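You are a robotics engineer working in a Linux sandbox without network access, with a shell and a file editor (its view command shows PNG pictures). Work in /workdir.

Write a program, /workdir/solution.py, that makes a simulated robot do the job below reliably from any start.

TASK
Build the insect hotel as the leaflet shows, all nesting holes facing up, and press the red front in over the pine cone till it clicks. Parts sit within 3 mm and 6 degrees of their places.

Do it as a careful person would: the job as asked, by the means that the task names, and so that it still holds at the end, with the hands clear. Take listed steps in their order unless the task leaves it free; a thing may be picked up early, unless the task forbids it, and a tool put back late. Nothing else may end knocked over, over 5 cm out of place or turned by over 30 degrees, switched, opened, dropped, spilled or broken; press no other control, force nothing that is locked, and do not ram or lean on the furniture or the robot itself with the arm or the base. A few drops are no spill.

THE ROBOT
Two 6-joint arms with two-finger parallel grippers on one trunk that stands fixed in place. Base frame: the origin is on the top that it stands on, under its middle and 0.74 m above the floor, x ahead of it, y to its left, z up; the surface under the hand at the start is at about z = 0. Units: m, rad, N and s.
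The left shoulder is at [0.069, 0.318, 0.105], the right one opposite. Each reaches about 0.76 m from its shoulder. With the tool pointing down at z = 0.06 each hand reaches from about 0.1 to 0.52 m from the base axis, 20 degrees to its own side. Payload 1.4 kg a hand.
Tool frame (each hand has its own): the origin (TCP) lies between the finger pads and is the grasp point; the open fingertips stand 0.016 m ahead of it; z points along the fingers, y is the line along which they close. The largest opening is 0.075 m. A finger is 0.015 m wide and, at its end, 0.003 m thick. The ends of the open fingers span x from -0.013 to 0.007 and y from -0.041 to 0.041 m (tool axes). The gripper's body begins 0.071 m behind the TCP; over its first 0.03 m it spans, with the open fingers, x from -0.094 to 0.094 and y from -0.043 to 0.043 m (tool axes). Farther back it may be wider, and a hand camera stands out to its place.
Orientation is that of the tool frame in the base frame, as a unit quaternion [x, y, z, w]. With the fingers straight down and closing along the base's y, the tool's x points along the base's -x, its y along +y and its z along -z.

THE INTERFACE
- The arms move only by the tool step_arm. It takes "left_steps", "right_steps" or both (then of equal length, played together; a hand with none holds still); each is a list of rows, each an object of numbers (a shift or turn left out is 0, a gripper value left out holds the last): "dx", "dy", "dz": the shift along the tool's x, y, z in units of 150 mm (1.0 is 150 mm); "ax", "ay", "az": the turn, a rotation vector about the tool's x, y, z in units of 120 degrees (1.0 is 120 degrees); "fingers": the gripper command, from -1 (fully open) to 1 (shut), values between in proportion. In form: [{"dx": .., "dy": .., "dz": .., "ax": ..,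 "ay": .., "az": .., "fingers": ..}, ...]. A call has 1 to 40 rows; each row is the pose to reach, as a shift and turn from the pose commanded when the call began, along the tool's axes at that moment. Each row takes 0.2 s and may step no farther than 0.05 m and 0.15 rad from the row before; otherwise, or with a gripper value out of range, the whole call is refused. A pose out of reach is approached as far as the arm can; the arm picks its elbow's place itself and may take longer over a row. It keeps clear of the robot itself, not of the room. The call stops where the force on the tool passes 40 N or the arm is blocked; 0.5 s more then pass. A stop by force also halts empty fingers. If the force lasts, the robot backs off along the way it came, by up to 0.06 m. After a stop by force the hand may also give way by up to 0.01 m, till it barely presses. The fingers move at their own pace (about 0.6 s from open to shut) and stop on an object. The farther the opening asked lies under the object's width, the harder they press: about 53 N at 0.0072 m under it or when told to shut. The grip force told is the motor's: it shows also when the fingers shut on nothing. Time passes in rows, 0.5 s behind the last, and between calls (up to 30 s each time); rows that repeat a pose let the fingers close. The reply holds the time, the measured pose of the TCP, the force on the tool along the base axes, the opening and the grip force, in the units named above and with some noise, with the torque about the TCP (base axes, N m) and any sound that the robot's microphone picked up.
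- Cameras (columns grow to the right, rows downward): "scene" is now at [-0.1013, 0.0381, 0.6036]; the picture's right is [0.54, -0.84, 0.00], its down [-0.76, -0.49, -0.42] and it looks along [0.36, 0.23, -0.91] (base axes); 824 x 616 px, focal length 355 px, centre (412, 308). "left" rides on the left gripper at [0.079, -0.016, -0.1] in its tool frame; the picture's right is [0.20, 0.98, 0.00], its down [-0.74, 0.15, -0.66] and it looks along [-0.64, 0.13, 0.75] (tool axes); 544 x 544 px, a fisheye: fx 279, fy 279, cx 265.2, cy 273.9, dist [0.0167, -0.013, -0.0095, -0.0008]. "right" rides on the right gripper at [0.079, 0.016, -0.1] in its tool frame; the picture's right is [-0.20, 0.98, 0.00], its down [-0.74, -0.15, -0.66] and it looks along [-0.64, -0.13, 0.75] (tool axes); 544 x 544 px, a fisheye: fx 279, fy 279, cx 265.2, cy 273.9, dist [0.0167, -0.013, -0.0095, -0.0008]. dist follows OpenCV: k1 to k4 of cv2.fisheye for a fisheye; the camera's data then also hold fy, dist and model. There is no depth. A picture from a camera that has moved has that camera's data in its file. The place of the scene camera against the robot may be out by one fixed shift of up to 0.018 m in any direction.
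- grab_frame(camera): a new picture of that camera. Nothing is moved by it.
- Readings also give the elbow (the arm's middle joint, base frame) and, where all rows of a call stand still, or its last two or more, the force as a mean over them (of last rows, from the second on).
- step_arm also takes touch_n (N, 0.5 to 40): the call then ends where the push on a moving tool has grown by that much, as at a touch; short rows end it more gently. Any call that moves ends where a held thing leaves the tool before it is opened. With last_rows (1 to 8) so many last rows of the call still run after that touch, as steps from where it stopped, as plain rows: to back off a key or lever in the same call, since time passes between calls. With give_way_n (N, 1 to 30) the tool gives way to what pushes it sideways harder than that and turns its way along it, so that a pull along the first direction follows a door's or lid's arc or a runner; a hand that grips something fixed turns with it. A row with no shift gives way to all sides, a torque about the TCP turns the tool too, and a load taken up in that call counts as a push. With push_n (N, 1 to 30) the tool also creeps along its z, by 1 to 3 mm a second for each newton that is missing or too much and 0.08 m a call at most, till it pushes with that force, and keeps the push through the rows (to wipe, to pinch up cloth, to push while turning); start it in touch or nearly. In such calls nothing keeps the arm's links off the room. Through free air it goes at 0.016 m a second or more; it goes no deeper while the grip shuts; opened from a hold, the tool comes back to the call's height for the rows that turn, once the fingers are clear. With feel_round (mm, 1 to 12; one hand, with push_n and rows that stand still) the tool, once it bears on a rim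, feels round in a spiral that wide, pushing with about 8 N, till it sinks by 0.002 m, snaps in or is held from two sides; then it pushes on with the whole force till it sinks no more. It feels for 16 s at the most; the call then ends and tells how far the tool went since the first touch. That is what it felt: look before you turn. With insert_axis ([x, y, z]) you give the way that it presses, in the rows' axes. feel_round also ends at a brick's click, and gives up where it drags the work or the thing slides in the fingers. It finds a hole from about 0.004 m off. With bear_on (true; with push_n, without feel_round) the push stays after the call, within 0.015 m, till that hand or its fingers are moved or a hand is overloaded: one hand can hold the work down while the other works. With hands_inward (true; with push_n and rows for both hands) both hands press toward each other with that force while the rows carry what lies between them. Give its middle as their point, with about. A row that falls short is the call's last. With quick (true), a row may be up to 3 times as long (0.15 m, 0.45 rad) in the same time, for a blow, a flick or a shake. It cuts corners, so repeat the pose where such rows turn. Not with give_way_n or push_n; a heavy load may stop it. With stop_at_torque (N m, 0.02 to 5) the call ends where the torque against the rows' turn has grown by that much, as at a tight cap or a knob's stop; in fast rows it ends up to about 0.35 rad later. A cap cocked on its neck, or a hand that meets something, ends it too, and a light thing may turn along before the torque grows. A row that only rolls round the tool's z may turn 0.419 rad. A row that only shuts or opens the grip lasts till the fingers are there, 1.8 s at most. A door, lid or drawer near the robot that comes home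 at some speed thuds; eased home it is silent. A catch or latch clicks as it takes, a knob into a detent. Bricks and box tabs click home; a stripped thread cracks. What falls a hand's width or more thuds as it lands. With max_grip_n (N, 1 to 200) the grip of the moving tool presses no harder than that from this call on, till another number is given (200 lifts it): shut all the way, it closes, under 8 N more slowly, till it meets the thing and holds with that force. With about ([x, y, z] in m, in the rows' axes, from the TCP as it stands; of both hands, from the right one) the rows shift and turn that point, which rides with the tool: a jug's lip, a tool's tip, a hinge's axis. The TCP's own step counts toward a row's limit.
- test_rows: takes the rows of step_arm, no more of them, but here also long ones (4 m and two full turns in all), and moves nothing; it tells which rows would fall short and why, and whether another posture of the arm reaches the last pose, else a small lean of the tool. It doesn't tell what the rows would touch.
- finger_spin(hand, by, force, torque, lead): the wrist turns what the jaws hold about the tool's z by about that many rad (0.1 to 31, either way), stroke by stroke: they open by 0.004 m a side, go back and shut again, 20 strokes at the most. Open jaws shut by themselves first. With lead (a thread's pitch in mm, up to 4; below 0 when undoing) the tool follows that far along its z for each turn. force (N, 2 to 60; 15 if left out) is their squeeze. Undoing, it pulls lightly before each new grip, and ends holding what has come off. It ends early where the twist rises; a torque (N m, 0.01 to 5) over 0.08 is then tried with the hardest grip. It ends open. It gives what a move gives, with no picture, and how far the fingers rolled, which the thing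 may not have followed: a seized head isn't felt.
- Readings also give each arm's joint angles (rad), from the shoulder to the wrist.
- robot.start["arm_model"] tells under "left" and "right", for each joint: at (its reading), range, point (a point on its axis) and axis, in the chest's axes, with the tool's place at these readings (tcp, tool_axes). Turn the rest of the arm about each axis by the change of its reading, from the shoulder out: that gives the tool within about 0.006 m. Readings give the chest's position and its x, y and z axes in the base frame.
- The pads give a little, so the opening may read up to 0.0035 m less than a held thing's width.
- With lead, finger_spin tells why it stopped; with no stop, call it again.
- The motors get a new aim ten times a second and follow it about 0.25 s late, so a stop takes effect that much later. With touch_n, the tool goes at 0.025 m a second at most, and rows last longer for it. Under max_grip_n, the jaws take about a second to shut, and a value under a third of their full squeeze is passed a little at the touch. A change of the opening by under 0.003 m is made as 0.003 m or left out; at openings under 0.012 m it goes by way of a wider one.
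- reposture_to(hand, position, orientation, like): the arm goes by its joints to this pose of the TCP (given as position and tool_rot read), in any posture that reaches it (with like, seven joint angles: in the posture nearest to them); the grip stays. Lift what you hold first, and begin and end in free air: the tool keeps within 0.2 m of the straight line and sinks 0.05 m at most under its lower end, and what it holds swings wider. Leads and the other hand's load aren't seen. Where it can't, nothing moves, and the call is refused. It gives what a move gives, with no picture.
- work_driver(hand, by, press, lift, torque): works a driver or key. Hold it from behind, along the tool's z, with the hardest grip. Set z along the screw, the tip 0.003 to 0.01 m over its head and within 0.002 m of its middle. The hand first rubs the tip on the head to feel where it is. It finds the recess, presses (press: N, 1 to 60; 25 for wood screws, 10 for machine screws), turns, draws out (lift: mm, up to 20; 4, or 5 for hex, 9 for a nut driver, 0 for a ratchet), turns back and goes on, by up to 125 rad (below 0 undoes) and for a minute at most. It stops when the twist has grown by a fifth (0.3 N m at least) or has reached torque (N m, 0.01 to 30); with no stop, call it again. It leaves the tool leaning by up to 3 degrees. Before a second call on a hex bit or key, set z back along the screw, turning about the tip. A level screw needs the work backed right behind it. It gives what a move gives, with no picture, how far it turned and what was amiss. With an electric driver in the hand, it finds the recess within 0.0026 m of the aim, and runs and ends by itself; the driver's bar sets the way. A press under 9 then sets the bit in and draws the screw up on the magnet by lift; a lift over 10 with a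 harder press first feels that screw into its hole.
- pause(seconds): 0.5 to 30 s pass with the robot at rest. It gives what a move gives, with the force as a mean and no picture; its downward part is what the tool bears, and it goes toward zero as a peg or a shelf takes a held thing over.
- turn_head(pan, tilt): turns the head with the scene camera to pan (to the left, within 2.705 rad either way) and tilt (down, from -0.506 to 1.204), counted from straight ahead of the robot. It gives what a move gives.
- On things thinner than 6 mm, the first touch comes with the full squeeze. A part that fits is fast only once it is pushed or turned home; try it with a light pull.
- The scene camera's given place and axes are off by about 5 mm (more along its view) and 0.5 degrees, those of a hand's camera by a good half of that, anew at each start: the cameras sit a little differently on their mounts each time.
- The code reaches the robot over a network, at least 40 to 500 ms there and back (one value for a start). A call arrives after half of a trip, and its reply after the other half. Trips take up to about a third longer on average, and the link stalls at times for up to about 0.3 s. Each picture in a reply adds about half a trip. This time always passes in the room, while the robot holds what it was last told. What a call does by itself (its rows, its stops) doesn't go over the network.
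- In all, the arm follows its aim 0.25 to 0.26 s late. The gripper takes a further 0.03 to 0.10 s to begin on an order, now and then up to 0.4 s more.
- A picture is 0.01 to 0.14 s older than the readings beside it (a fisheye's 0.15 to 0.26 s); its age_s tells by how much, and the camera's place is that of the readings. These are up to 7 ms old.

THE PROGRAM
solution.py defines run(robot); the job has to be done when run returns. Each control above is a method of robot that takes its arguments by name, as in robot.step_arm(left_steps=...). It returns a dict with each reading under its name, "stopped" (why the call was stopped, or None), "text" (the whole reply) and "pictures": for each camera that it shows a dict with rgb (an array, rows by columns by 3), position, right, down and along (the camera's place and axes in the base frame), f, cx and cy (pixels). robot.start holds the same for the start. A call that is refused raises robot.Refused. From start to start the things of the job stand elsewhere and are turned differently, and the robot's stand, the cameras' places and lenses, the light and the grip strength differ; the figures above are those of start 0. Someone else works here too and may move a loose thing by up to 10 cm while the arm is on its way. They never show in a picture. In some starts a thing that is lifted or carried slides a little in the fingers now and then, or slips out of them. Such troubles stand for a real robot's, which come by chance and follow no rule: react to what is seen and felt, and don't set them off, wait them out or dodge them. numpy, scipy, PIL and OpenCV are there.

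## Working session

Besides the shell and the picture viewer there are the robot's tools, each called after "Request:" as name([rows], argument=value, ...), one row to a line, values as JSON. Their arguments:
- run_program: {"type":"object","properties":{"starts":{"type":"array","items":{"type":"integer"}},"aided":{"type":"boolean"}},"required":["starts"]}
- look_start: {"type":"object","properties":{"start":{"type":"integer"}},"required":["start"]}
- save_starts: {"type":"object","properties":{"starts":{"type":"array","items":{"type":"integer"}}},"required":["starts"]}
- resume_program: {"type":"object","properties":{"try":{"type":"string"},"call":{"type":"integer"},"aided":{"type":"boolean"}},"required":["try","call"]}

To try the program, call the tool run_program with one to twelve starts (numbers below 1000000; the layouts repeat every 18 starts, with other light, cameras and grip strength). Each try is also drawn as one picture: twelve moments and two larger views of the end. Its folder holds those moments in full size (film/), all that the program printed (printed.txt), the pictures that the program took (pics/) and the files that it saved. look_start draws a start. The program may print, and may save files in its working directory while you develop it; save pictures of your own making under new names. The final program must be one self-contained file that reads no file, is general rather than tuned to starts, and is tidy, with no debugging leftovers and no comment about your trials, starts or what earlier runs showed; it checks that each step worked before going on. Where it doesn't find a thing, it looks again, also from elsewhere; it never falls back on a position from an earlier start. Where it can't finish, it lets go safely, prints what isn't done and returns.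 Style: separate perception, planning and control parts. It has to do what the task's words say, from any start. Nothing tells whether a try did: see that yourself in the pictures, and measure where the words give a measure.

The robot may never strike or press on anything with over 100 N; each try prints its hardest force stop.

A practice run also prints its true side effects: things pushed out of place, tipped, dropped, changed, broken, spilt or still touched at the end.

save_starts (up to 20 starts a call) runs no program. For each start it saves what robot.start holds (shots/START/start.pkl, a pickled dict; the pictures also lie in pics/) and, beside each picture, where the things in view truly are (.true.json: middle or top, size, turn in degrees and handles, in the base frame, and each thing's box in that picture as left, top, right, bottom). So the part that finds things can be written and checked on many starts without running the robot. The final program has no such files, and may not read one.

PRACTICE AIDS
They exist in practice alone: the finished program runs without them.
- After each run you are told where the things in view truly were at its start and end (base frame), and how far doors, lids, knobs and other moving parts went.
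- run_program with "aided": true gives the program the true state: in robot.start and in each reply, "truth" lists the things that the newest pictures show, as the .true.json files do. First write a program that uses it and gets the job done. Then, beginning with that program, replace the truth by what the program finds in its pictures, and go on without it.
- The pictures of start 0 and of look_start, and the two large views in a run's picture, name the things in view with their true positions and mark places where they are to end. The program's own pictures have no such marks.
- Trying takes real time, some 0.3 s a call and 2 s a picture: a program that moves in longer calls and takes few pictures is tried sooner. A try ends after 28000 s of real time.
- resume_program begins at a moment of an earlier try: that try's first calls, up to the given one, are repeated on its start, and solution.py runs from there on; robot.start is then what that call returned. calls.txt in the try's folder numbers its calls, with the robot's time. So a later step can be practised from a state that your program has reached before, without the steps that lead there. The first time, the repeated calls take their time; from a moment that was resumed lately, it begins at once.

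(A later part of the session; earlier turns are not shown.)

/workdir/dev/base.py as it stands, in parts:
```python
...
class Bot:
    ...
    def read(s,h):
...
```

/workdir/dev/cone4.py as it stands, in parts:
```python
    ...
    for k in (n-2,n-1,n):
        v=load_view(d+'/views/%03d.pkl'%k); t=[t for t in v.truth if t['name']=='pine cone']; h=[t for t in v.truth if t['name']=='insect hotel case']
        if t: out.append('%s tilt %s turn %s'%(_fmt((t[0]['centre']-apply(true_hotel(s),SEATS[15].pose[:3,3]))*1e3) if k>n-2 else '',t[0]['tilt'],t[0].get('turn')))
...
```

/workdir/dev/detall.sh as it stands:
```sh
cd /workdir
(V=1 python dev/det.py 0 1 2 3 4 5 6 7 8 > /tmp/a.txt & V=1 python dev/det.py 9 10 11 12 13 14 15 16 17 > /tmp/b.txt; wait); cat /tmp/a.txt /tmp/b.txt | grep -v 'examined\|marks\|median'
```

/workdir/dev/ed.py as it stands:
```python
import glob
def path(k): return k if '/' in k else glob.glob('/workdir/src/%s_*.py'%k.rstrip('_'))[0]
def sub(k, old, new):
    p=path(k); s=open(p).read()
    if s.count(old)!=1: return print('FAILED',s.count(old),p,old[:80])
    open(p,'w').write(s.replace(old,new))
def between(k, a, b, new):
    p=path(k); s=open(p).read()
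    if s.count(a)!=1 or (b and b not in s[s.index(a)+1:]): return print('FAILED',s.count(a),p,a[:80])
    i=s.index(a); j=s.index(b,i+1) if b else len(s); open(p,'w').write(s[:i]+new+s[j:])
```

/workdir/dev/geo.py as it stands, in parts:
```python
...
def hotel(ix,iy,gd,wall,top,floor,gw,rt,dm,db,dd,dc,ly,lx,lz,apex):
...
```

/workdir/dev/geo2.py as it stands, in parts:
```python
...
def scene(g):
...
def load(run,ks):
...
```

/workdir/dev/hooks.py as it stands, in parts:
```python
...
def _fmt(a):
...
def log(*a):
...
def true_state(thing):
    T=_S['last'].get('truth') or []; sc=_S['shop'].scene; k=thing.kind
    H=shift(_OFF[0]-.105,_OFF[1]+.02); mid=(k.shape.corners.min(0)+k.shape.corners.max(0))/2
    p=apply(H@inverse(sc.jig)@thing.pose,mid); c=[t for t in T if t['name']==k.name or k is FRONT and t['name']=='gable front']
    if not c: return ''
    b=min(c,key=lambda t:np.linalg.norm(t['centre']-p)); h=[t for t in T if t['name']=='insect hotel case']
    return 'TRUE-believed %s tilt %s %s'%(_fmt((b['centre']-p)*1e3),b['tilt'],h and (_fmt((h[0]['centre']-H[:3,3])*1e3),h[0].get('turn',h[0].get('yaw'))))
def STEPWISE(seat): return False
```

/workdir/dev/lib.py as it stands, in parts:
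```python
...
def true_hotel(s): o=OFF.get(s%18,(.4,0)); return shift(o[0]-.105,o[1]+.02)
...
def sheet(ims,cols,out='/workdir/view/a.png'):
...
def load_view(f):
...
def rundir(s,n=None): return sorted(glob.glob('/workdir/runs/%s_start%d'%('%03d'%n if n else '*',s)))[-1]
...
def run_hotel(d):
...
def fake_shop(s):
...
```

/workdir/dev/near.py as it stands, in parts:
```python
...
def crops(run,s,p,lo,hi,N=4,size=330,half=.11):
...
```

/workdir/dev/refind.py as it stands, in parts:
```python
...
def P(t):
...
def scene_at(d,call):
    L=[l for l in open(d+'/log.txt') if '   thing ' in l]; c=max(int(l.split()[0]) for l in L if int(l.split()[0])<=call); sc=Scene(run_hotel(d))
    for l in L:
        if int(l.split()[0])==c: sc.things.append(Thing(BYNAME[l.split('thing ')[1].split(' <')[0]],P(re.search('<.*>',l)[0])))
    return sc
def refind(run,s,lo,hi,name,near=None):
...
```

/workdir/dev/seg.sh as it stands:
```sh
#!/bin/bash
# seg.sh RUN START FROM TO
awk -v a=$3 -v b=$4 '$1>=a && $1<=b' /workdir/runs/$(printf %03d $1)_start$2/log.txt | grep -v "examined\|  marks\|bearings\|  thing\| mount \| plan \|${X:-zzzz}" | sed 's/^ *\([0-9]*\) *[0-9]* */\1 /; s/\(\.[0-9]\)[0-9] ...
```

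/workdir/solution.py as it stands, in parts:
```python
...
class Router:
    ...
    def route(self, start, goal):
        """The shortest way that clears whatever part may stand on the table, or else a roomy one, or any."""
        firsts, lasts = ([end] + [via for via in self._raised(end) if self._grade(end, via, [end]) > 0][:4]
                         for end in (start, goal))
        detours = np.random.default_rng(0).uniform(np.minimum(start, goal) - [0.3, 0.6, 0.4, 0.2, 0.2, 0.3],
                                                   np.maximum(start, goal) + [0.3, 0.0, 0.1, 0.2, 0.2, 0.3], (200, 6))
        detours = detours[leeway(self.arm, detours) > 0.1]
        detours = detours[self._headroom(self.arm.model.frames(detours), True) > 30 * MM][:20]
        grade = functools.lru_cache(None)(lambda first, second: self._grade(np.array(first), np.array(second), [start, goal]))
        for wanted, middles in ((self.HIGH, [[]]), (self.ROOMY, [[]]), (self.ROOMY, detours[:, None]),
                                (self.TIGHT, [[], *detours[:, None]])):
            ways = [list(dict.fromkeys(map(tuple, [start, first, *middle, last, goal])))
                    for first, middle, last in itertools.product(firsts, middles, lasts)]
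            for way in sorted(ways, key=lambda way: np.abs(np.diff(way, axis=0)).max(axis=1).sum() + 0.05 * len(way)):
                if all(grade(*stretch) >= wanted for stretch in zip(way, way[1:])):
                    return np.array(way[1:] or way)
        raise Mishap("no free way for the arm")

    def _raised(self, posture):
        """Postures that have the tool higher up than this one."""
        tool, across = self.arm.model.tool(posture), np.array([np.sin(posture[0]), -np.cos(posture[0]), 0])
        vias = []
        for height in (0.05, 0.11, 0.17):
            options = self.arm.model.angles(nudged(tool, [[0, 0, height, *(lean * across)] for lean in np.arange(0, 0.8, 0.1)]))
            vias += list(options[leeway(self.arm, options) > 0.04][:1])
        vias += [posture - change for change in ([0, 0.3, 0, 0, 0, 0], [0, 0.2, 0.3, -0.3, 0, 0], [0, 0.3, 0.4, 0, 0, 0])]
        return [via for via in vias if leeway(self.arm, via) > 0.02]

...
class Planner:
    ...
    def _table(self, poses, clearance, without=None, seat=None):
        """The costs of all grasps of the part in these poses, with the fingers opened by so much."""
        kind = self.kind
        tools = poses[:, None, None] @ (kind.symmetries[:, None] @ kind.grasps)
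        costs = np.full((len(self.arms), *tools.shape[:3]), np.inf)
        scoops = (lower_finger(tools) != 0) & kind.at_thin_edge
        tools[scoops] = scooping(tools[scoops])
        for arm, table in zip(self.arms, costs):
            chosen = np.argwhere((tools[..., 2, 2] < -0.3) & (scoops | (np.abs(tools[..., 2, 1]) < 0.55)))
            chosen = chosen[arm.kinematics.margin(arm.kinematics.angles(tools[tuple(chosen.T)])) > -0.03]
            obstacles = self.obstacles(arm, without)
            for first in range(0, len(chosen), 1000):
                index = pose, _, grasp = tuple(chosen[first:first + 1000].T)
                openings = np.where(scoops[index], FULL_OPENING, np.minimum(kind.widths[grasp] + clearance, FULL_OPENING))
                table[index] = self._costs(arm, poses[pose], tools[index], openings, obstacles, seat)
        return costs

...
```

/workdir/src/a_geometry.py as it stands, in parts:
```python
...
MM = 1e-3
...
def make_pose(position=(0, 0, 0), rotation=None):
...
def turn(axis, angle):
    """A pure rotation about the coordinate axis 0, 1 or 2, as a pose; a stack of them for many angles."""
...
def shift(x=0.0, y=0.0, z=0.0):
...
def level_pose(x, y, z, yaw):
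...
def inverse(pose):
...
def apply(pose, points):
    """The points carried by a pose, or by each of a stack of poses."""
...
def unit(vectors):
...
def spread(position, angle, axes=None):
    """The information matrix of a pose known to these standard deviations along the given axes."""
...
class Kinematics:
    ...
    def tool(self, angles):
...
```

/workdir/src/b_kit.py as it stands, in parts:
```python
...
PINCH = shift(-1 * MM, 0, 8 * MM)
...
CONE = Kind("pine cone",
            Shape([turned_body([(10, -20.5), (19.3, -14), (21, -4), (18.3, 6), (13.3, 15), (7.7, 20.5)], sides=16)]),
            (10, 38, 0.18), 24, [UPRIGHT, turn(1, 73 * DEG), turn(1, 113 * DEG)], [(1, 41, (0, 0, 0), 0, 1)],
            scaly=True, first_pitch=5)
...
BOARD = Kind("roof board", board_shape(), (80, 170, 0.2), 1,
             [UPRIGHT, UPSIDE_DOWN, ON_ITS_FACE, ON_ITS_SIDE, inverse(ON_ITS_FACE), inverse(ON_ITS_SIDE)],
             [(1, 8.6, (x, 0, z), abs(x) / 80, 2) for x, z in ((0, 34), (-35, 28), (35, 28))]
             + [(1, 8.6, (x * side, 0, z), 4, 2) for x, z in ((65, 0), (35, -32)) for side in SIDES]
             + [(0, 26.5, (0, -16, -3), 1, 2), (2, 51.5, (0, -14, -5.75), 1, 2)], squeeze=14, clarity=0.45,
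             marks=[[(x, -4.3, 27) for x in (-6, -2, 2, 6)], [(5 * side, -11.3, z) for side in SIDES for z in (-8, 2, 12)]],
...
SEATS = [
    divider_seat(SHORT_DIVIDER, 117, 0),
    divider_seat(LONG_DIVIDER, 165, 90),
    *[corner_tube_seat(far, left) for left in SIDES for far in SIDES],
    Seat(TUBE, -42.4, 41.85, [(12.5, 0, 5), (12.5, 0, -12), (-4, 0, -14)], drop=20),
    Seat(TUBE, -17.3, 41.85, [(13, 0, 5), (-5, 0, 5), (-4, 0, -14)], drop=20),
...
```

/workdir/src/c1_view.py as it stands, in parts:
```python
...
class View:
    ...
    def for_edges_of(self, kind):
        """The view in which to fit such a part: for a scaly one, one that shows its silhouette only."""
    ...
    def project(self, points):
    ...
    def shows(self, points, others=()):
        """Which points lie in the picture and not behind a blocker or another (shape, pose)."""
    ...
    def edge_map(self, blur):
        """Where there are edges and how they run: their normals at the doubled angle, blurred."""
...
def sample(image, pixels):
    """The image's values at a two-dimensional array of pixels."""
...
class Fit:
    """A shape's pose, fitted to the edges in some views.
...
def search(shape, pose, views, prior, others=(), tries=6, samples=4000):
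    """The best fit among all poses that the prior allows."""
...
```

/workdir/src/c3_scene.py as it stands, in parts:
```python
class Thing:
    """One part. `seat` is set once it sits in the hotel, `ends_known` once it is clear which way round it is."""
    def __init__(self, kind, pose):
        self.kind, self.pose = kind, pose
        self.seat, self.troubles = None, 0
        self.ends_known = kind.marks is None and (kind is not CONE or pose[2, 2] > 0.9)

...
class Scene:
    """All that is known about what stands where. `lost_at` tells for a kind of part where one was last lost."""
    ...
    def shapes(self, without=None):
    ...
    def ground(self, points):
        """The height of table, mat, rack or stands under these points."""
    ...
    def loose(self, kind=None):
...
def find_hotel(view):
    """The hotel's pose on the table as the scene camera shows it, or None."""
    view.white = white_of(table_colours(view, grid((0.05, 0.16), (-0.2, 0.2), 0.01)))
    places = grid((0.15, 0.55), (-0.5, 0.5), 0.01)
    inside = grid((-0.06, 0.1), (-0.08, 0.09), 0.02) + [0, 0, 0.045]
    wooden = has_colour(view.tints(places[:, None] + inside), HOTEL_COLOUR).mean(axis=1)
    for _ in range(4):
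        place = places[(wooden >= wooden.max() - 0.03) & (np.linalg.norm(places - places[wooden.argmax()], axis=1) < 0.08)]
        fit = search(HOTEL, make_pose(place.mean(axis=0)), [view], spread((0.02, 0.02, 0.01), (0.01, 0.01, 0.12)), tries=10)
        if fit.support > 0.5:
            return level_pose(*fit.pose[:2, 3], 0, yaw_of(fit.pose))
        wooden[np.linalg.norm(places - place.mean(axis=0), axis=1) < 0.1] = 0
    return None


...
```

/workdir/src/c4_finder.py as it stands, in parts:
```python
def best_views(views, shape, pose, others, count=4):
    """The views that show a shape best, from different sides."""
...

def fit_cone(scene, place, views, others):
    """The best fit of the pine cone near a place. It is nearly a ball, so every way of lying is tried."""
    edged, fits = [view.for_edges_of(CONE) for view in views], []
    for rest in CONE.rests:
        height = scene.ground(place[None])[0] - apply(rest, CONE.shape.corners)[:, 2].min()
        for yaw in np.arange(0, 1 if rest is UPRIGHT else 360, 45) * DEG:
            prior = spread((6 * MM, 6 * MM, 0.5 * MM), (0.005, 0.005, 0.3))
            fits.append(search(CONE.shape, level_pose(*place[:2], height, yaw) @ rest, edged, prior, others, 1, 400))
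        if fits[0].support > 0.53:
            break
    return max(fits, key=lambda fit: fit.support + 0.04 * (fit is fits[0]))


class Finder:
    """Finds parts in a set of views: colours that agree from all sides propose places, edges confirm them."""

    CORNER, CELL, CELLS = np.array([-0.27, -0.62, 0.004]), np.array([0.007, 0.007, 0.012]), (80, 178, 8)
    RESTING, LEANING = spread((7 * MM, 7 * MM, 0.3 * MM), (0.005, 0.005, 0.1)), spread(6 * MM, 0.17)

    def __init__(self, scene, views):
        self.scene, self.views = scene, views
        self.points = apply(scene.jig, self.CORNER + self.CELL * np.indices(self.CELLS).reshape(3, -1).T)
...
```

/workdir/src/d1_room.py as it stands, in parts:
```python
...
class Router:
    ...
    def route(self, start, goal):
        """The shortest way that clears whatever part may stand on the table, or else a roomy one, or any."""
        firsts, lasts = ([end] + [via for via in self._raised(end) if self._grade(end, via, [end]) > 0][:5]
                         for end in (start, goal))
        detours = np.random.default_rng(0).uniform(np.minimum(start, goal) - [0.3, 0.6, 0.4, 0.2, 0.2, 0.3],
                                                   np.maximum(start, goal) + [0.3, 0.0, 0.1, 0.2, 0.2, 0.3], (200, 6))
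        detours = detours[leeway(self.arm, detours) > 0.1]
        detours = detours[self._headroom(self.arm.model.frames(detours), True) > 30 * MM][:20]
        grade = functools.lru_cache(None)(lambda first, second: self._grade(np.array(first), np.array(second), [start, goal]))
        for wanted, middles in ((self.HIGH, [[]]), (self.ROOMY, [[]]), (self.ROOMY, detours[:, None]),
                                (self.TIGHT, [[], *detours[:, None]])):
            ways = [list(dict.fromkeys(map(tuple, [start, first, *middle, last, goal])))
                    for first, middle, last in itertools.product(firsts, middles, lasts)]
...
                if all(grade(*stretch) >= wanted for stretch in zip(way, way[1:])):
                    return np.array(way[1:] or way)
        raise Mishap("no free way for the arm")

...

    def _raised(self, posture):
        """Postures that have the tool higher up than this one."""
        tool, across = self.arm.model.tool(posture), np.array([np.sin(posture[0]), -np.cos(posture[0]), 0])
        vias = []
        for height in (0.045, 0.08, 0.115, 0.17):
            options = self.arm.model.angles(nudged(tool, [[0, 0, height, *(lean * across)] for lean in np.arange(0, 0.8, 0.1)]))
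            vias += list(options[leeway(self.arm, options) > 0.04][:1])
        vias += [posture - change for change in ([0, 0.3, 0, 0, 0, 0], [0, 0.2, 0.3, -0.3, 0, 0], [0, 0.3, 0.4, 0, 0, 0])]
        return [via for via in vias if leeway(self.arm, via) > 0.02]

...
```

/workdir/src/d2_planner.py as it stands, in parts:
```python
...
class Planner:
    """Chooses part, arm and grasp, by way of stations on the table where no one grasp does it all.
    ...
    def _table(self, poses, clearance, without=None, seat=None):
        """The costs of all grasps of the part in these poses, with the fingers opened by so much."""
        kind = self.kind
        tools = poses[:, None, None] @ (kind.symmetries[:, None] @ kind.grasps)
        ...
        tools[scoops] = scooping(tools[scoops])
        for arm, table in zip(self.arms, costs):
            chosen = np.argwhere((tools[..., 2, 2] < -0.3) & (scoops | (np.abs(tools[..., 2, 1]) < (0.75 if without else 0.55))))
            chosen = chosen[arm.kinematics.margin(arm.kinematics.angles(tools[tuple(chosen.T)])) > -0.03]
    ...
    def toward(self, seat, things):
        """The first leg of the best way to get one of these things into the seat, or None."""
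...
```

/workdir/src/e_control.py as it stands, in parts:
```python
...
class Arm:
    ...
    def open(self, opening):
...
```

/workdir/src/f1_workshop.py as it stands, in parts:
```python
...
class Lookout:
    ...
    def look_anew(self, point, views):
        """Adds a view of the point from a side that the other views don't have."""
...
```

```bash
cd /workdir; cat > /tmp/e.py <<'E'
exec(open('/workdir/dev/ed.py').read())
sub('d2','''(np.abs(tools[..., 2, 1]) < 0.55)''','''(np.abs(tools[..., 2, 1]) < (0.75 if without else 0.55))''')
sub('d1','''            for way in sorted(ways, key=lambda way: np.abs(np.diff(way, axis=0)).max(axis=1).sum() + 0.05 * len(way)):''',
'''            for way in sorted(ways, key=self._effort):''')
sub('d1','''    def _raised(self, posture):''','''    def _effort(self, way):
        """How long a way is. With a load its height counts too, for the load might fall."""
        height = self.arm.kinematics.tool(np.array(way))[:, 2, 3].max() if self.arm.held else 0
        return np.abs(np.diff(way, axis=0)).max(axis=1).sum() + 0.05 * len(way) + 10 * height

    def _raised(self, posture):''')
sub('d1','''(0.05, 0.11, 0.17)''','''(0.045, 0.08, 0.115, 0.17)''')
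sub('d1','''[end]) > 0][:4]''','''[end]) > 0][:5]''')
E
python /tmp/e.py
cat > dev/t4.py <<'E'
__name__='x'
exec(open('/workdir/dev/refind.py').read())
def chain(shop,th,seat,tag=''):
    sc=shop.scene; sc.things.append(th); PL=Planner(sc,shop.arms,shop.obstacles,th.kind); t=time.time(); o=_fmt(th.pose)
    for k in range(6):
        leg=PL.toward(seat,[th])
        if leg is None: o+=' NONE'; break
        o+=' %s%s p%d'%(leg.arm.hand[0],((leg.grasp@PINCH)[:3,3]*1e3).round().astype(int),np.degrees(np.arccos(-(th.pose@leg.grasp)[2,2])))
        if leg.station is None: o+=' SEAT'; break
        th.pose=leg.station@leg.symmetry; o+='>%s'%th.pose[2,:3].round().astype(int)
    print(tag,o,'%.0fs'%((time.time()-t)/(k+1)),flush=True); sc.things.remove(th)
def shop_for(s,n):
    shop=fake_shop(s%18); sc=shop.scene
    for seat in SEATS[:n+1]:
        th=sc.loose(seat.kind)[0]
        if seat is SEATS[n]: sc.things.remove(th)
        else: th.pose=sc.hotel@seat.pose; th.seat=seat
    return shop
if sys.argv[1]=='a':
  for s,n,p in ((57,0,'<398.6 -95.7 16.6 yaw-161.6 lean-18.4,71.6 LYING>'),(57,1,'<461.6 -304.6 35.7 yaw-174.4 lean1.4,50.6>'),(55,0,'<390.8 65.3 31.0 yaw23.2 lean23.2,-66.8 LYING>'),
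    (60,18,'<395.7 -502.0 30.2 yaw-179.8 lean-0.2,89.7 LYING>'),(62,18,'<457.5 -206.9 33.6 yaw-177.4 lean-1.8,80.8 DOWN>'),(54,18,'<247.8 -40.2 51.7 yaw59.2 lean0.0,-0.0 DOWN>'),
    (56,15,'<547.4 195.8 19.2 yaw-5.5 lean-66.4,5.1 DOWN>')):
    shop=shop_for(s,n); M=shop.scene.jig@inverse(run_hotel(rundir(s,24))); chain(shop,Thing(SEATS[n].kind,M@P(p)),SEATS[n],s)
elif sys.argv[1]=='b':
  rng=np.random.default_rng(1)
  for s in (0,1,4,2,16,10,6):
    for n in (17,18):
      shop=shop_for(s,n); sc=shop.scene; ys=[y for y in (-290,-355) if not any(abs(apply(inverse(sc.jig),t.position)[1]-y*MM)<.02 for t in sc.loose())]
      y=ys[rng.integers(len(ys))]; side=rng.choice([-1,1]) if n==18 else (1 if y==-290 else -1)
      chain(shop,Thing(BOARD,sc.jig@level_pose(.105,(y+side*25)*MM,.030,rng.normal()*.2)@turn(0,-side*np.pi/2)),SEATS[n],'%d %d key %s'%(s,n,'up' if side>0 else 'down'))
E
(python dev/t4.py a > /tmp/a.txt 2>&1 & python dev/t4.py b > /tmp/b.txt 2>&1; wait); cat /tmp/a.txt /tmp/b.txt | sed 's/  */ /g'
```

```text
57 <398.0 -85.9 16.6 yaw-161.7 lean-18.3,71.7 LYING> r[-44 7 0] p0>[0 1 0] r[20 7 0] p29>[1 0 0] r[20 0 10] p49 SEAT 3s
57 <460.7 -294.9 35.7 yaw-174.5 lean1.5,50.6> NONE 4s
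55 <393.3 59.0 31.0 yaw22.7 lean22.7,-67.3 LYING> l[-20 7 0] p0>[0 1 0] l[-20 7 0] p29>[-1 0 0] l[-20 0 10] p59 SEAT 3s
60 <404.1 -503.3 30.2 yaw-179.7 lean-0.3,89.6 LYING> r[ 0 0 34] p89 SEAT 6s
62 <451.3 -198.6 33.6 yaw-178.6 lean-1.4,80.9 LYING> r[65 0 0] p91>[1 0 0] r[ 0 0 34] p59 SEAT 3s
54 <236.9 -47.9 51.7 yaw59.0 lean0.0,0.0 DOWN> l[ 0 -16 -3] p59>[ 0 -1 0] l[ 0 -14 -6] p40>[1 0 0] l[ 0 0 34] p59 SEAT 4s
56 <550.6 176.6 19.2 yaw-6.4 lean-66.2,5.9 DOWN> NONE 4s
0 17 key up <350.0 5.0 30.0 yaw4.0 lean-4.0,86.0 LYING> l[ 0 -16 -3] p49>[0 0 1] l[ 0 0 34] p20 SEAT 3s
0 18 key up <350.0 -60.0 30.0 yaw3.8 lean-3.8,86.2 LYING> l[ 0 0 34] p90 SEAT 6s
1 17 key up <400.0 -45.0 30.0 yaw-14.9 lean14.9,75.1 LYING> l[ 0 -16 -3] p49>[0 0 1] l[ 0 0 34] p20 SEAT 3s
1 18 key down <400.0 -95.0 30.0 yaw5.1 lean5.1,-84.9 LYING> r[ 0 0 34] p90>[0 0 1] l[ 0 0 34] p19 SEAT 3s
4 17 key down <400.0 -260.0 30.0 yaw-6.2 lean-6.2,-83.8 LYING> r[ 0 0 34] p90>[0 0 1] l[ 0 0 34] p20 SEAT 3s
4 18 key down <400.0 -195.0 30.0 yaw4.2 lean4.2,-85.8 LYING> r[ 0 0 34] p90>[0 0 1] r[ 0 0 34] p29 SEAT 3s
2 17 key up <400.0 -245.0 30.0 yaw3.4 lean-3.4,86.6 LYING> l[ 0 -16 -3] p49>[0 0 1] l[ 0 0 34] p20 SEAT 3s
2 18 key up <400.0 -310.0 30.0 yaw6.3 lean-6.3,83.7 LYING> r[ 0 -16 -3] p40>[0 0 1] r[ 0 0 34] p20 SEAT 3s
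16 17 key up <400.0 -295.0 30.0 yaw-8.4 lean8.4,81.6 LYING> r[ 0 -16 -3] p40>[0 0 1] l[ 0 0 34] p20 SEAT 3s
16 18 key up <400.0 -295.0 30.0 yaw-5.5 lean5.5,84.5 LYING> r[ 0 -16 -3] p40>[0 0 1] r[ 0 0 34] p20 SEAT 3s
10 17 key down <400.0 -460.0 30.0 yaw6.9 lean6.9,-83.1 LYING> r[-65 0 0] p90>[-1 0 0] l[ 0 0 34] p49>[0 0 1] l[ 0 0 34] p29 SEAT 4s
10 18 key down <400.0 -460.0 30.0 yaw-3.4 lean-3.4,-86.6 LYING> r[-65 0 0] p90>[-1 0 0] l[ 0 0 34] p49>[0 0 1] r[ 0 0 34] p20 SEAT 4s
6 17 key up <400.0 -445.0 30.0 yaw-9.0 lean9.0,81.0 LYING> r[ 0 -16 -3] p40>[0 0 1] r[ 0 0 34] p19 SEAT 3s
6 18 key down <400.0 -560.0 30.0 yaw0.1 lean0.1,-89.9 LYING> r[-65 0 0] p90>[-1 0 0] l[ 0 0 34] p49>[0 0 1] r[ 0 0 34] p20 SEAT 4s
```

```bash
cd /workdir; cat > /tmp/t.py <<'E'
__name__='x'
exec(open('/workdir/dev/near.py').read())
ims=[]
for a in ((24,62,387,541,20,143,154),(24,62,95,602,20,164,177),(24,64,147,234,20,145,166),(24,64,343,342,20,120,136),(24,58,409,690,22,157,170),(24,58,502,303,22,78,122)):
    ims+=crops(a[0],a[1],np.array(a[2:5])*MM,a[5],a[6],4,200,.035)
sheet(ims,8)
E
python /tmp/t.py; W=140 dev/seg.sh 24 62 143 177 | grep -E "cone|survey|at grasp"; W=140 dev/seg.sh 24 58 157 203 | grep -E "cone|survey|at grasp|reached"; cat dev/cone6.py | head -30
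```

```text
150 survey 4 missing
150 LEG pine cone left <387.5 541.0 20.4 yaw-8.9 lean-0.0,-0.0> grasp <386.4 539.7 28.2 yaw-128.9 lean3.2,3.9 DOWN> to <95.5 599.2 20.5 yaw0
152 closely pine cone <385.2 542.9 20.4 yaw-8.7 lean-0.0,-0.0> 0.6 1 [-2.2 1.9 0.0 0.0 0.1 4.1] 55
155 at grasp [0.0 -0.0 0.2] T [1.6 1.3 -2.3] tilt 113
165 forget pine cone <95.5 599.2 20.5 yaw-60.0 lean0.0,0.0>
173 survey 4 missing
173 LEG pine cone left <95.2 602.8 20.1 yaw4.8 lean-0.0,-0.0> grasp <93.4 598.9 26.9 yaw-115.2 lean10.4,22.5 DOWN> to None
175 closely pine cone <96.7 604.6 20.1 yaw6.2 lean-0.0,-0.0> 0.472 1 [1.5 1.9 -0.0 -0.0 -0.0 24.3] 63
158 DROPPED pine cone <358.8 595.2 172.3 yaw4.3 lean-12.2,-11.4>
158 forget pine cone <358.8 595.2 172.3 yaw4.3 lean-12.2,-11.4>
166 survey 4 missing
166 LEG pine cone left <409.0 690.4 21.5 yaw-30.9 lean0.0,0.0> grasp <406.0 687.5 28.3 yaw-135.9 lean17.6,17.1 DOWN> to None
168 closely pine cone <406.4 689.0 21.5 yaw-21.2 lean0.0,0.0> 0.5 1 [-2.6 -1.4 -0.0 0.2 0.1 168.6] 57
174 at grasp [-0.8 0.2 0.0] T [3.0 1.1 -0.4] tilt 0
182 reached [0.8 -0.9 37.3] [-0.2 -0.1 38.0] [0.1 -0.3 -4.2] [0.9, 0.2, -0.2]
183 reached [-0.2 -0.1 14.0] [0.0 0.0 13.0] [0.1 -0.6 -4.7] [-0.2, 0.0, 0.1]
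183 reached [-0.2 -0.1 14.0] [0.0 0.0 13.0] [0.1 -0.6 -4.7] [-0.2, 0.0, 0.1]
183 reached [-0.2 -0.1 14.0] [0.0 0.0 13.0] [0.1 -0.6 -4.7] [-0.2, 0.0, 0.1]
183 reached [-0.2 -0.1 14.0] [0.0 0.0 13.0] [0.1 -0.6 -4.7] [-0.2, 0.0, 0.1]
186 SEATED pine cone 0.619 [3.7 2.4 0.1 0.5 0.8 0.0] T [6.3 2.4 0.5] tilt 0 61
190 SEATED pine cone 0.437 [3.6 2.4 0.2 0.3 0.7 -0.1] T [7.7 1.7 0.5] tilt 0 62
195 SEATED pine cone 0.345 [3.2 2.4 0.4 -0.1 1.2 -0.1] T [6.5 2.9 0.5] tilt 0 63
exec(open('/workdir/dev/lib.py').read())
ims=[]
for c in pickle.load(open('/workdir/dev/cones.pkl','rb')):
    sc=Scene(c['H']); fs=sorted(c['files'],key=lambda f:np.linalg.norm(pickle.load(open(f,'rb'))['pose'][:3,3]-c['p']))[:6]
    V=best_views([load_view(f) for f in fs],CONE.shape,make_pose(c['p']),sc.shapes(),3); E=[v.for_edges_of(CONE) for v in V]; R=[]
    for tilt,yaws in ((0,1),(73,8),(113,8)):
        rest=turn(1,tilt*DEG); z=sc.ground(c['p'][None])[0]-apply(rest,CONE.shape.corners)[:,2].min()
        F=[search(CONE.shape,level_pose(*c['p'][:2],z,y*45*DEG)@rest,E,spread((.005,.005,.0003),(.005,.005,.3)),sc.shapes(),1,300) for y in range(yaws)]
        R.append(max(F,key=lambda f:f.support))
    print(c['d'][-11:],c['tilt'],len(V),'%.2f'%np.linalg.norm(V[0].eye-c['p']),[('%.2f'%f.support,round(np.degrees(np.arctan2(f.pose[1,2],f.pose[0,2])))) for f in R])
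    if '015' in c['d']:
      for v in V+E[:1]:
        u=(v.project(c['p'])*2).astype(int); ims.append(np.pad(draw(v,[(CONE.shape,f.pose) for f in R[:2]],2,.7),((110,110),(110,110),(0,0)))[u[1]:u[1]+220,u[0]:u[0]+220])
sheet(ims,8)
```

View /workdir/view/a.png

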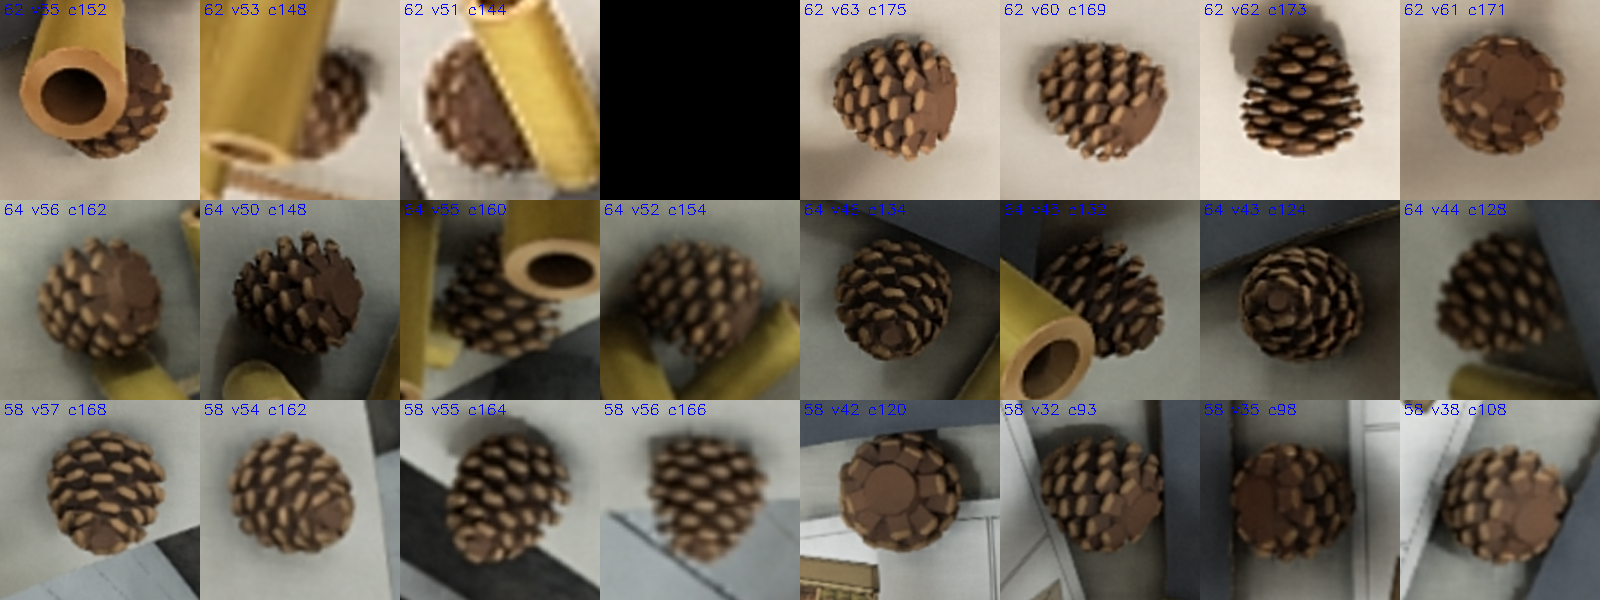

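```bash
cd /workdir; sed -n '/def for_edges_of/,/^def tints_of/p' src/c1_view.py | grep -v "^$" | grep -A12 "def for_edges_of\|def edge_map"; grep -A5 "^def looks_scaly" src/c1_view.py; cat > dev/cone7.py <<'E'
__name__='x'
exec(open('/workdir/dev/refind.py').read())
out=[]
for d in sorted(glob.glob('/workdir/runs/02[124]_start*')):
    L=open(d+'/log.txt').read().split('\n'); H=run_hotel(d); s=int(d.split('start')[1]); seen=[]
    for i,l in enumerate(L):
        if ' closely pine cone' in l:
            n=int(l.split()[-1]); p=P(re.search('<.*>',l)[0])[:3,3]
            if any(np.linalg.norm(p-q)<.01 for q in seen): continue
            T=None; fs=[]
            for k in [*range(n,max(n-14,-1),-1),*range(min(n-14,34),-1,-1)]:
                f=d+'/views/%03d.pkl'%k; v=pickle.load(open(f,'rb')); t=[t for t in v['truth'] or [] if t['name']=='pine cone']
                if not t: continue
                T=T or t[0]
                if np.linalg.norm(np.subtract(T['centre'],t[0]['centre']))<.0015 and np.linalg.norm(v['pose'][:3,3]-p)<.36: fs.append(f)
            if T and len(fs)>1 and np.linalg.norm(apply(H@inverse(true_hotel(s)),T['centre'])-p)<.012:
                seen.append(p); out.append(dict(d=d,H=H,p=p,tilt=T['tilt'],true=apply(H@inverse(true_hotel(s)),T['centre']),files=fs,call=int(l.split()[0])))
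    S=[l for l in L if 'SEATED pine' in l]
    if S: print(d[-11:],S[-1].split('cone')[1][:80])
pickle.dump(out,open('/workdir/dev/cones.pkl','wb')); print(len(out),[c['tilt'] for c in out])
E
python dev/cone7.py | sed 's/TRUE-believed/T/'
```

```text
    def for_edges_of(self, kind):
        """The view in which to fit such a part: for a scaly one, one that shows its silhouette only."""
        if not kind.scaly:
            return self
        view = copy.copy(self)
        tints = tints_of(cv2.GaussianBlur(self.rgb / self.white, (0, 0), 1.5))
        mask = cv2.GaussianBlur(120.0 * has_colour(tints, kind.colour) + 120.0 * looks_scaly(tints), (0, 0), 2)
        view.rgb = np.dstack([mask.astype(np.uint8)] * 3)
        return view
    @property
    def eye(self):
        return self.pose[:3, 3]
    def project(self, points):
--
    def edge_map(self, blur):
        """Where there are edges and how they run: their normals at the doubled angle, blurred."""
        dy, dx = np.gradient(self.channels(), axis=(0, 1))
        xx, yy, xy = (dx * dx).sum(axis=2), (dy * dy).sum(axis=2), (dx * dy).sum(axis=2)
        return cv2.GaussianBlur(np.dstack([xx - yy, 2 * xy]) / (xx + yy + 100.0)[..., None], (0, 0), blur)
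def tints_of(colours):
def looks_scaly(tints):
    """Tells the cone from the wood around it."""
    return has_colour(tints, SCALES_COLOUR) & (tints[..., 2] < 0.6)


def likeness(tints, kind):
022_start37  0.592 [-0.68 -0.14 -0.05 0.23 0.34 0.19] T [-1.37 -1.81 0.50] tilt 
022_start38  0.33 [0.56 -1.74 -0.39 -0.99 -0.56 0.19] T [1.34 -1.54 0.50] tilt 0
022_start40  0.582 [0.05 -1.51 -0.01 0.13 0.30 0.10] T [0.51 -2.39 0.50] tilt 0 
022_start50  0.243 [-1.35 0.18 0.16 0.14 -0.27 0.30] T [1.28 -0.48 0.50] tilt 0 
022_start51  0.461 [0.73 0.38 0.01 0.18 0.25 -0.01] T [1.78 -1.42 0.50] tilt 0 [
022_start52  0.496 [-1.73 0.28 -0.07 -0.42 0.15 0.12] T [-0.36 -0.37 0.50] tilt 
022_start65  0.414 [-0.4 -0.7 2.8 -8.0 0.5 -1.7] T [-0.12 -1.17 0.50] tilt 0 [] 
022_start66  0.653 [-1.75 0.64 -0.05 -0.38 -0.06 0.13] T [-2.15 -0.46 0.50] tilt
022_start71  0.54 [-2.18 0.11 -0.09 0.09 0.16 -0.09] T [-0.50 0.67 0.50] tilt 0 
024_start54  0.549 [-2.51 -0.54 -0.08 -0.30 0.06 0.02] T [-2.81 -2.23 0.50] tilt
024_start57  0.658 [-2.02 0.21 -0.07 -0.26 0.11 -0.01] T [-2.31 -1.95 0.50] tilt
024_start58  0.345 [3.2 2.4 0.4 -0.1 1.2 -0.1] T [6.5 2.9 0.5] tilt 0 [] 63
024_start60  0.691 [-1.27 -0.33 -0.02 -0.07 -0.35 -0.06] T [-0.95 0.98 0.50] til
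024_start61  0.476 [-0.58 -0.59 -0.50 0.33 -0.27 -0.08] T [-0.46 0.88 0.50] tilt
024_start62  0.323 [-2.45 0.20 -0.15 0.30 -0.48 -0.13] T [-3.9 -2.7 -3.5] tilt 1
41 [0, 0, 0, 0, 0, 0, 0, 0, 0, 0, 0, 0, 0, 0, 0, 0, 112, 112, 113, 113, 0, 0, 0, 0, 128, 112, 0, 0, 0, 0, 0, 0, 0, 113, 113, 113, 113, 0, 64, 0, 135]
```

```bash
cd /workdir; cat > dev/cone9.py <<'E'
__name__='x'
exec(open('/workdir/dev/refind.py').read())
for d in sorted(glob.glob('/workdir/runs/%s_start*'%sys.argv[1])):
    L=open(d+'/log.txt').read().split('\n'); s=int(d.split('start')[1])
    S=[i for i,l in enumerate(L) if 'SEATED pine' in l]
    if not S: continue
    n=int(L[S[0]].split()[-1]); T=[pickle.load(open(d+'/views/%03d.pkl'%k,'rb'))['truth'] or [] for k in range(n-12,n+9) if os.path.exists(d+'/views/%03d.pkl'%k)]
    g=lambda ts,name:next((np.array(t['centre'])*1e3 for tt in ts for t in tt if t['name']==name),None)
    o=g(T[12:]+T[:12][::-1],'short divider'); H=true_hotel(s)[:3,3]*1e3
    if o is None or np.linalg.norm((o-H)[:2])>8: o=H
    held=g(T[11:12],'pine cone'); end=g(T[12:],'pine cone')
    leg=[l for l in L[:S[0]] if ' LEG ' in l][-1]; r=[l for l in L[:S[0]] if ' reached ' in l][-1]; sh=[l for l in L[:S[0]] if ' shut ' in l][-1]; ag=[l for l in L[:S[0]] if ' at grasp ' in l][-1]; ho=[l for l in L[:S[0]] if ' hotel 0' in l][-2]
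    print(d[-11:],leg.split()[5][0],'end',(end-o-[96,0,0])[:2].round(1),'hotel',(o-H)[:2].round(1),'held',(held-o-[96,0,97.5+20]).round(1) if held is not None else '','reached',r.split('reached')[1].split(']')[0],'shut',sh.split('shut')[1][:26],'| T',ag.split('believed')[-1][:20])
E
python dev/cone9.py '02[124]' | sed 's/  */ /g'; python - <<'E'
import json
T=json.load(open('/workdir/shots/0/pics/'+[f for f in __import__('os').listdir('/workdir/shots/0/pics') if 'scene' in f and 'true' in f][0]))
T=T if isinstance(T,list) else T.get('things',T)
for t in T:
    if 'cone' in str(t): print(t)
E
```

```text
022_start37 l end [0. 0.] hotel [-1. -1.] held [ 2. -2. -46.5] reached [0.5 0.5 13.0 shut 39.7 41 [-1.3 2.5 -2.2 0. | T [-0.07 -2.42 0.69] 
022_start38 l end [ 0. -1.] hotel [-1. 0.] held [ 2. 3. -49.5] reached [0.2 -0.8 13.9 shut 39.9 41 [-0.4 0.4 -1.1 -4 | T [-0.37 -1.19 0.81] 
022_start40 l end [ 2. -1.] hotel [-1. -0.] held [ 2. 3. -44.5] reached [0.1 -0.4 13.5 shut 39.7 41 [-0.23 2.17 -1.97 | T [0.49 -1.89 1.44] t
022_start50 l end [ 0. -1.] hotel [-0. 1.] held [ -3. -6. -43.5] reached [0.2 0.2 13.5 shut 40.3 41 [0.64 -0.93 -1.13 | T [-0.07 0.71 0.40] t
022_start51 l end [ 3. -2.] hotel [-1. 0.] held [ 3. 1. -43.5] reached [0.4 -0.9 13.1 shut 39.8 41 [-1.1 1.5 -4.0 1. | T [0.78 -0.69 0.51] t
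022_start52 l end [ 0. -1.] hotel [-1. 1.] held [ 3. 1. -44.5] reached [-0.8 -0.5 13.9 shut 40.5 41 [0.8 1.2 -3.2 1.0 | T [0.30 -2.19 0.44] t
022_start65 l end [ 0. -1.] hotel [-0. -0.] held [ 0. 0. -46.5] reached [-1.0 -0.9 12.0 shut 40.3 41 [0.1 -1.0 -1.6 1. | T [0.54 -0.48 0.64] t
022_start66 l end [-1. 0.] hotel [-0. -0.] held [ -2. 0. -45.5] reached [1.1 0.2 13.5 shut 39.8 41 [0.2 0.4 -1.6 -1. | T [-0.29 1.14 0.71] t
022_start71 l end [0. 0.] hotel [-0. -1.] held [ 0. -1. -41.5] reached [0.4 -0.3 13.1 shut 40.3 41 [-1.3 0.5 -3.2 0. | T [-1.11 0.62 1.13] t
024_start54 l end [ 0. -1.] hotel [0. 0.] held [0. 1. 0.5] reached [-0.3 -0.3 12.6 shut 39.9 41 [-0.9 1.3 -2.2 -1 | T [0.58 -1.19 0.95] t
024_start57 l end [-0. 0.] hotel [0. 0.] held [-2. 0. 2.5] reached [-0.1 -0.3 13.2 shut 40.3 41 [-0.5 -0.8 -1.9 0 | T [1.30 0.90 0.42] ti
024_start58 l end [7. 3.] hotel [0. 0.] held [5. 2. 3.5] reached [-0.2 -0.1 14.0 shut 39.1 41 [-0.76 0.21 1.63 | T [3.05 1.16 -0.46] t
024_start60 r end [1. 0.] hotel [0. 0.] held [ 3. 0. -0.5] reached [0.1 -0.2 12.5 shut 40.6 41 [-0.8 -0.7 -3.6 - | T [0.70 0.19 -0.12] t
024_start61 l end [0. 2.] hotel [-0. 0.] held [ -2. 0. -43.5] reached [0.7 1.1 14.4 shut 39.6 41 [-1.5 1.2 -2.1 0. | T [-0.31 2.12 0.68] t
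024_start62 l end [-2. -3.] hotel [0. 0.] held [-3. -1. -1.5] reached [-0.5 -1.1 13.2 shut 43.1 41 [-0.3 1.9 0.7 4.0 | T [-0.2 -3.5 -2.1] ti
{'name': 'pine cone', 'centre': [0.408, 0.445, 0.033], 'size': [0.042, 0.042, 0.041], 'yaw': -90.0, 'tilt': 0, 'foot_top_z': [0.012, 0.053], 'box': [370, 146, 389, 168]}
```

```bash
cd /workdir; cat > dev/cone8.py <<'E'
exec(open('/workdir/dev/lib.py').read())
def cone_axis(middle, views, others):
    around = Rotation.random(600, random_state=0).apply([0, 0, 1])
    points, rings = middle + 18 * MM * around, np.cross(around[:, None], around)
    R,B = np.zeros((2,len(around)))
    for view in views:
        seen = (around @ unit(view.eye - middle) > 0.5) & view.shows(points, others)
        if seen.sum()<20: continue
        pixels = view.project(points[seen])
        along = unit(view.project(points[seen] + MM * rings[:, seen]) - pixels + 1e-9)
        doubled = np.dstack([along[..., 1] ** 2 - along[..., 0] ** 2, -2 * along[..., 0] * along[..., 1]])
        R += np.sum(sample(view.edge_map(1.5), pixels[None]) * doubled, axis=(1, 2))
        grey=np.log(view.rgb[...,1]+5.0); rough=cv2.GaussianBlur(np.abs(cv2.GaussianBlur(grey,(0,0),.7)-cv2.GaussianBlur(grey,(0,0),2)),(0,0),2)
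        r=sample(rough,pixels[None])[0]; r=r/np.percentile(r,70)
        B += ((around @ around[seen].T < -0.85) * (0.65 - r)).sum(axis=1)
    return around,R,B
for c in pickle.load(open('/workdir/dev/cones.pkl','rb')):
    sc=Scene(c['H']); V=best_views([load_view(f) for f in c['files'][1:9]],CONE.shape,make_pose(c['p']),sc.shapes(),4)
    A,R,B=cone_axis(c['p'],V,sc.shapes()); T=lambda i:round(np.degrees(np.arccos(A[i,2])))
    i=(R+2*B).argmax(); j=(A@A[i]).argmin(); u=A[:,2].argmax()
    print(c['d'][-11:],c['tilt'],len(V),T(i),'R %.0f up %.0f'%(R[i],R[u]),'B %.0f %.0f'%(B[i],B[j]),'BAD' if abs(T(i)-c['tilt'])>20 else '')
E
python dev/cone8.py | paste - - | column -t -s$'\t'
```

```text
bash: column: command not found
```

```bash
cd /workdir; python dev/cone8.py | sed 's/_start/_/' | paste - -
```

```text
021_39 0 1 164 R 38 up 32 B 3 0 BAD	021_41 0 4 164 R 48 up 49 B 1 0 BAD
021_42 0 4 171 R 85 up 82 B 6 0 BAD	021_42 0 2 19 R 40 up 34 B 0 -7 
021_46 0 4 166 R 98 up 90 B 1 0 BAD	022_37 0 3 160 R 64 up 53 B 9 0 BAD
022_38 0 3 171 R 70 up 66 B 2 0 BAD	022_40 0 1 73 R 0 up 0 B 0 0 BAD
022_50 0 3 4 R 69 up 67 B 0 -12 	022_51 0 1 164 R 26 up 22 B 6 0 BAD
022_52 0 2 160 R 57 up 49 B 3 0 BAD	022_65 0 3 166 R 40 up 30 B 0 0 BAD
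022_66 0 1 33 R 9 up 7 B 0 0 BAD	022_71 0 4 46 R 33 up 20 B 0 -19 BAD
024_54 0 2 171 R 40 up 38 B 4 0 BAD	024_55 0 2 160 R 40 up 45 B 3 0 BAD
024_55 112 4 111 R 88 up -9 B 0 -8 	024_55 112 3 89 R 74 up -17 B 25 -3 BAD
024_55 113 4 117 R 51 up -21 B 45 0 	024_55 113 4 121 R 63 up -6 B 29 0 
024_56 0 3 171 R 55 up 52 B 3 0 BAD	024_57 0 1 158 R 21 up 21 B 3 0 BAD
024_57 0 1 156 R 14 up 12 B 1 0 BAD	024_58 0 4 177 R 84 up 83 B 2 0 BAD
024_58 128 2 128 R 24 up -13 B 18 0 	024_58 112 3 115 R 38 up 4 B 37 0 
024_58 0 2 166 R 53 up 46 B 6 0 BAD	024_59 0 4 160 R 56 up 55 B 6 -1 BAD
024_59 0 2 166 R 47 up 41 B -1 0 BAD	024_60 0 3 4 R 70 up 68 B 0 -7 
024_61 0 4 164 R 126 up 116 B 4 0 BAD	024_61 0 2 164 R 48 up 37 B 3 0 BAD
024_62 0 2 7 R 53 up 52 B 0 -1 	024_62 113 4 111 R 89 up -21 B 7 -1 
024_62 113 4 112 R 104 up -21 B 19 -0 	024_62 113 0 73 R 0 up 0 B 0 0 BAD
024_62 113 3 101 R 75 up 8 B 17 -3 	024_64 0 3 164 R 80 up 67 B 3 0 BAD
024_64 64 4 69 R 90 up 1 B 2 5 	024_64 0 3 4 R 69 up 69 B 0 -11 
024_64 135 4 136 R 57 up 7 B 27 -1 	
```

```bash
cd /workdir; cat > /tmp/e.py <<'E'
exec(open('/workdir/dev/ed.py').read())
between('c4','def fit_cone(','class Finder:','''def cone_axis(middle, views, others):
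    """The direction from the pine cone's smooth base to its tip: the one round which its scales run in rings."""
    around = np.vstack([[0, 0, 1], Rotation.random(600, random_state=0).apply([0, 0, 1])])
    axes = around[(around[:, 2] == 1) | (np.abs(around[:, 2] + 0.15) < 0.65)]
    points, rings, scores = middle + 18 * MM * around, np.cross(axes[:, None], around), np.zeros(len(axes))
    for view in views:
        seen = (around @ unit(view.eye - middle) > 0.5) & view.shows(points, others)
        if seen.sum() >= 20:
            pixels = view.project(points[seen])
            x, y = np.moveaxis(unit(view.project(points[seen] + MM * rings[:, seen]) - pixels + 1e-9), -1, 0)
            scores += np.sum(sample(view.edge_map(1.5), pixels[None]) * np.dstack([y * y - x * x, -2 * x * y]), axis=(1, 2))
            fine, coarse = (cv2.GaussianBlur(np.log(view.rgb[..., 1] + 5.0), (0, 0), blur) for blur in (0.7, 2))
            roughness = sample(cv2.GaussianBlur(np.abs(fine - coarse), (0, 0), 2), pixels[None])[0] + 1e-6
            scores += (axes @ around[seen].T < -0.85) @ (1.3 - 2 * roughness / np.percentile(roughness, 70))
    return axes[0 if scores[0] >= 0.3 * scores.max() else scores.argmax()]


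def fit_cone(scene, place, views, others):
    """The fit of the pine cone near a place. It is nearly a ball, so its scales have to tell how it lies."""
    edged, pose = [view.for_edges_of(CONE) for view in views], shift(*place[:2], scene.ground(place[None])[0] - CONE.bottom)
    fit = search(CONE.shape, pose, edged, spread((6 * MM, 6 * MM, 0.5 * MM), 0.005), others, 2, 400)
    x, y, z = cone_axis(fit.pose[:3, 3], views, others)
    if z == 1:
        return fit
    return Fit(CONE.shape, fit.pose @ turn(2, np.arctan2(y, x)) @ turn(1, np.arccos(z)), edged, spread(3 * MM, 0.02), 6, others)


''')
sub('c3','''kind.marks is None and (kind is not CONE or pose[2, 2] > 0.9)''','''kind.marks is None and kind is not CONE''')
sub('f1','''            for _ in range(4):
                self.look_anew(thing.position, views)''','''            for _ in range(2 if thing.pose[2, 2] > 0.9 else 4):
                self.look_anew(thing.position, views)''')
E
python /tmp/e.py; cat > dev/cone8.py <<'E'
exec(open('/workdir/dev/lib.py').read())
for c in pickle.load(open('/workdir/dev/cones.pkl','rb')):
    sc=Scene(c['H']); V=best_views([load_view(f) for f in c['files'][1:9]],CONE.shape,make_pose(c['p']),sc.shapes(),4)
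    if len(V)<2: continue
    f=fit_cone(sc,c['p']+[.003,-.003,0],V,sc.shapes()); t=round(np.degrees(np.arccos(f.pose[2,2])))
    print(c['d'][-2:],c['tilt'],t,'%.2f'%f.support,((f.pose[:3,3]-c['true'])*1e3).round().astype(int),'BAD' if abs(t-c['tilt'])>20 else '')
E
python dev/cone8.py | paste - - -; bash dev/detall.sh | grep -v "ends unknown" | cut -c1-150
```

```text
41 0 0 0.59 [ 1  0 -1] 	42 0 0 0.65 [-1  0 -2] 	42 0 0 0.51 [ 0  0 -1] 
46 0 0 0.61 [ 1  0 -1] 	37 0 0 0.61 [-2  2 -1] 	38 0 0 0.67 [ 0  0 -1] 
50 0 0 0.59 [-1  0  0] 	52 0 0 0.74 [ 0  0 -1] 	65 0 0 0.52 [ 0  1 -1] 
71 0 0 0.52 [ 0 -1 -1] 	54 0 0 0.65 [ 0  1 -1] 	55 0 0 0.74 [ 0  0 -1] 
55 112 111 0.59 [ 1 -2  0] 	55 112 89 0.44 [ 1  1 -1] BAD	55 113 118 0.40 [ 0  2 -1] 
55 113 107 0.43 [ 1  0 -1] 	56 0 0 0.52 [ 0 -1 -1] 	58 0 0 0.58 [ 1  1 -1] 
58 128 128 0.50 [-1  2  0] 	58 112 97 0.42 [-1  1 -1] 	58 0 0 0.46 [-2  1  0] 
59 0 0 0.55 [-3  0 -1] 	59 0 0 0.75 [ 0  1 -2] 	60 0 0 0.59 [0 0 0] 
61 0 0 0.79 [0 0 0] 	61 0 0 0.68 [ 1 -2 -1] 	62 0 0 0.56 [-1  1 -1] 
62 113 121 0.55 [0 1 0] 	62 113 113 0.47 [0 0 0] 	62 113 108 0.55 [1 1 0] 
64 0 0 0.62 [ 0  0 -1] 	64 64 69 0.45 [-2  1  1] 	64 0 0 0.50 [-1 -1 -1] 
64 135 136 0.45 [2 0 1] 		Traceback (most recent call last):
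  File "/workdir/dev/det.py", line 5, in <module>
    for th in sc.things: th.ends_known or th.turn_right_way_round(V,sc)
                                          ~~~~~~~~~~~~~~~~~~~~~~~^^^^^^
  File "/workdir/src/c3_scene.py", line 18, in turn_right_way_round
    else shows_marks(self.kind, pose, views, others) for pose in poses])
         ~~~~~~~~~~~^^^^^^^^^^^^^^^^^^^^^^^^^^^^^^^^
  File "/workdir/src/c4_finder.py", line 37, in shows_marks
    clear, spots = [], [apply(pose, marks + MM * np.array(kind.marked_face)) for marks in kind.marks]
                                                                                          ^^^^^^^^^^
TypeError: 'NoneType' object is not iterable
Traceback (most recent call last):
  File "/workdir/dev/det.py", line 5, in <module>
    for th in sc.things: th.ends_known or th.turn_right_way_round(V,sc)
                                          ~~~~~~~~~~~~~~~~~~~~~~~^^^^^^
  File "/workdir/src/c3_scene.py", line 18, in turn_right_way_round
    else shows_marks(self.kind, pose, views, others) for pose in poses])
         ~~~~~~~~~~~^^^^^^^^^^^^^^^^^^^^^^^^^^^^^^^^
  File "/workdir/src/c4_finder.py", line 37, in shows_marks
    clear, spots = [], [apply(pose, marks + MM * np.array(kind.marked_face)) for marks in kind.marks]
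                                                                                          ^^^^^^^^^^
TypeError: 'NoneType' object is not iterable
```

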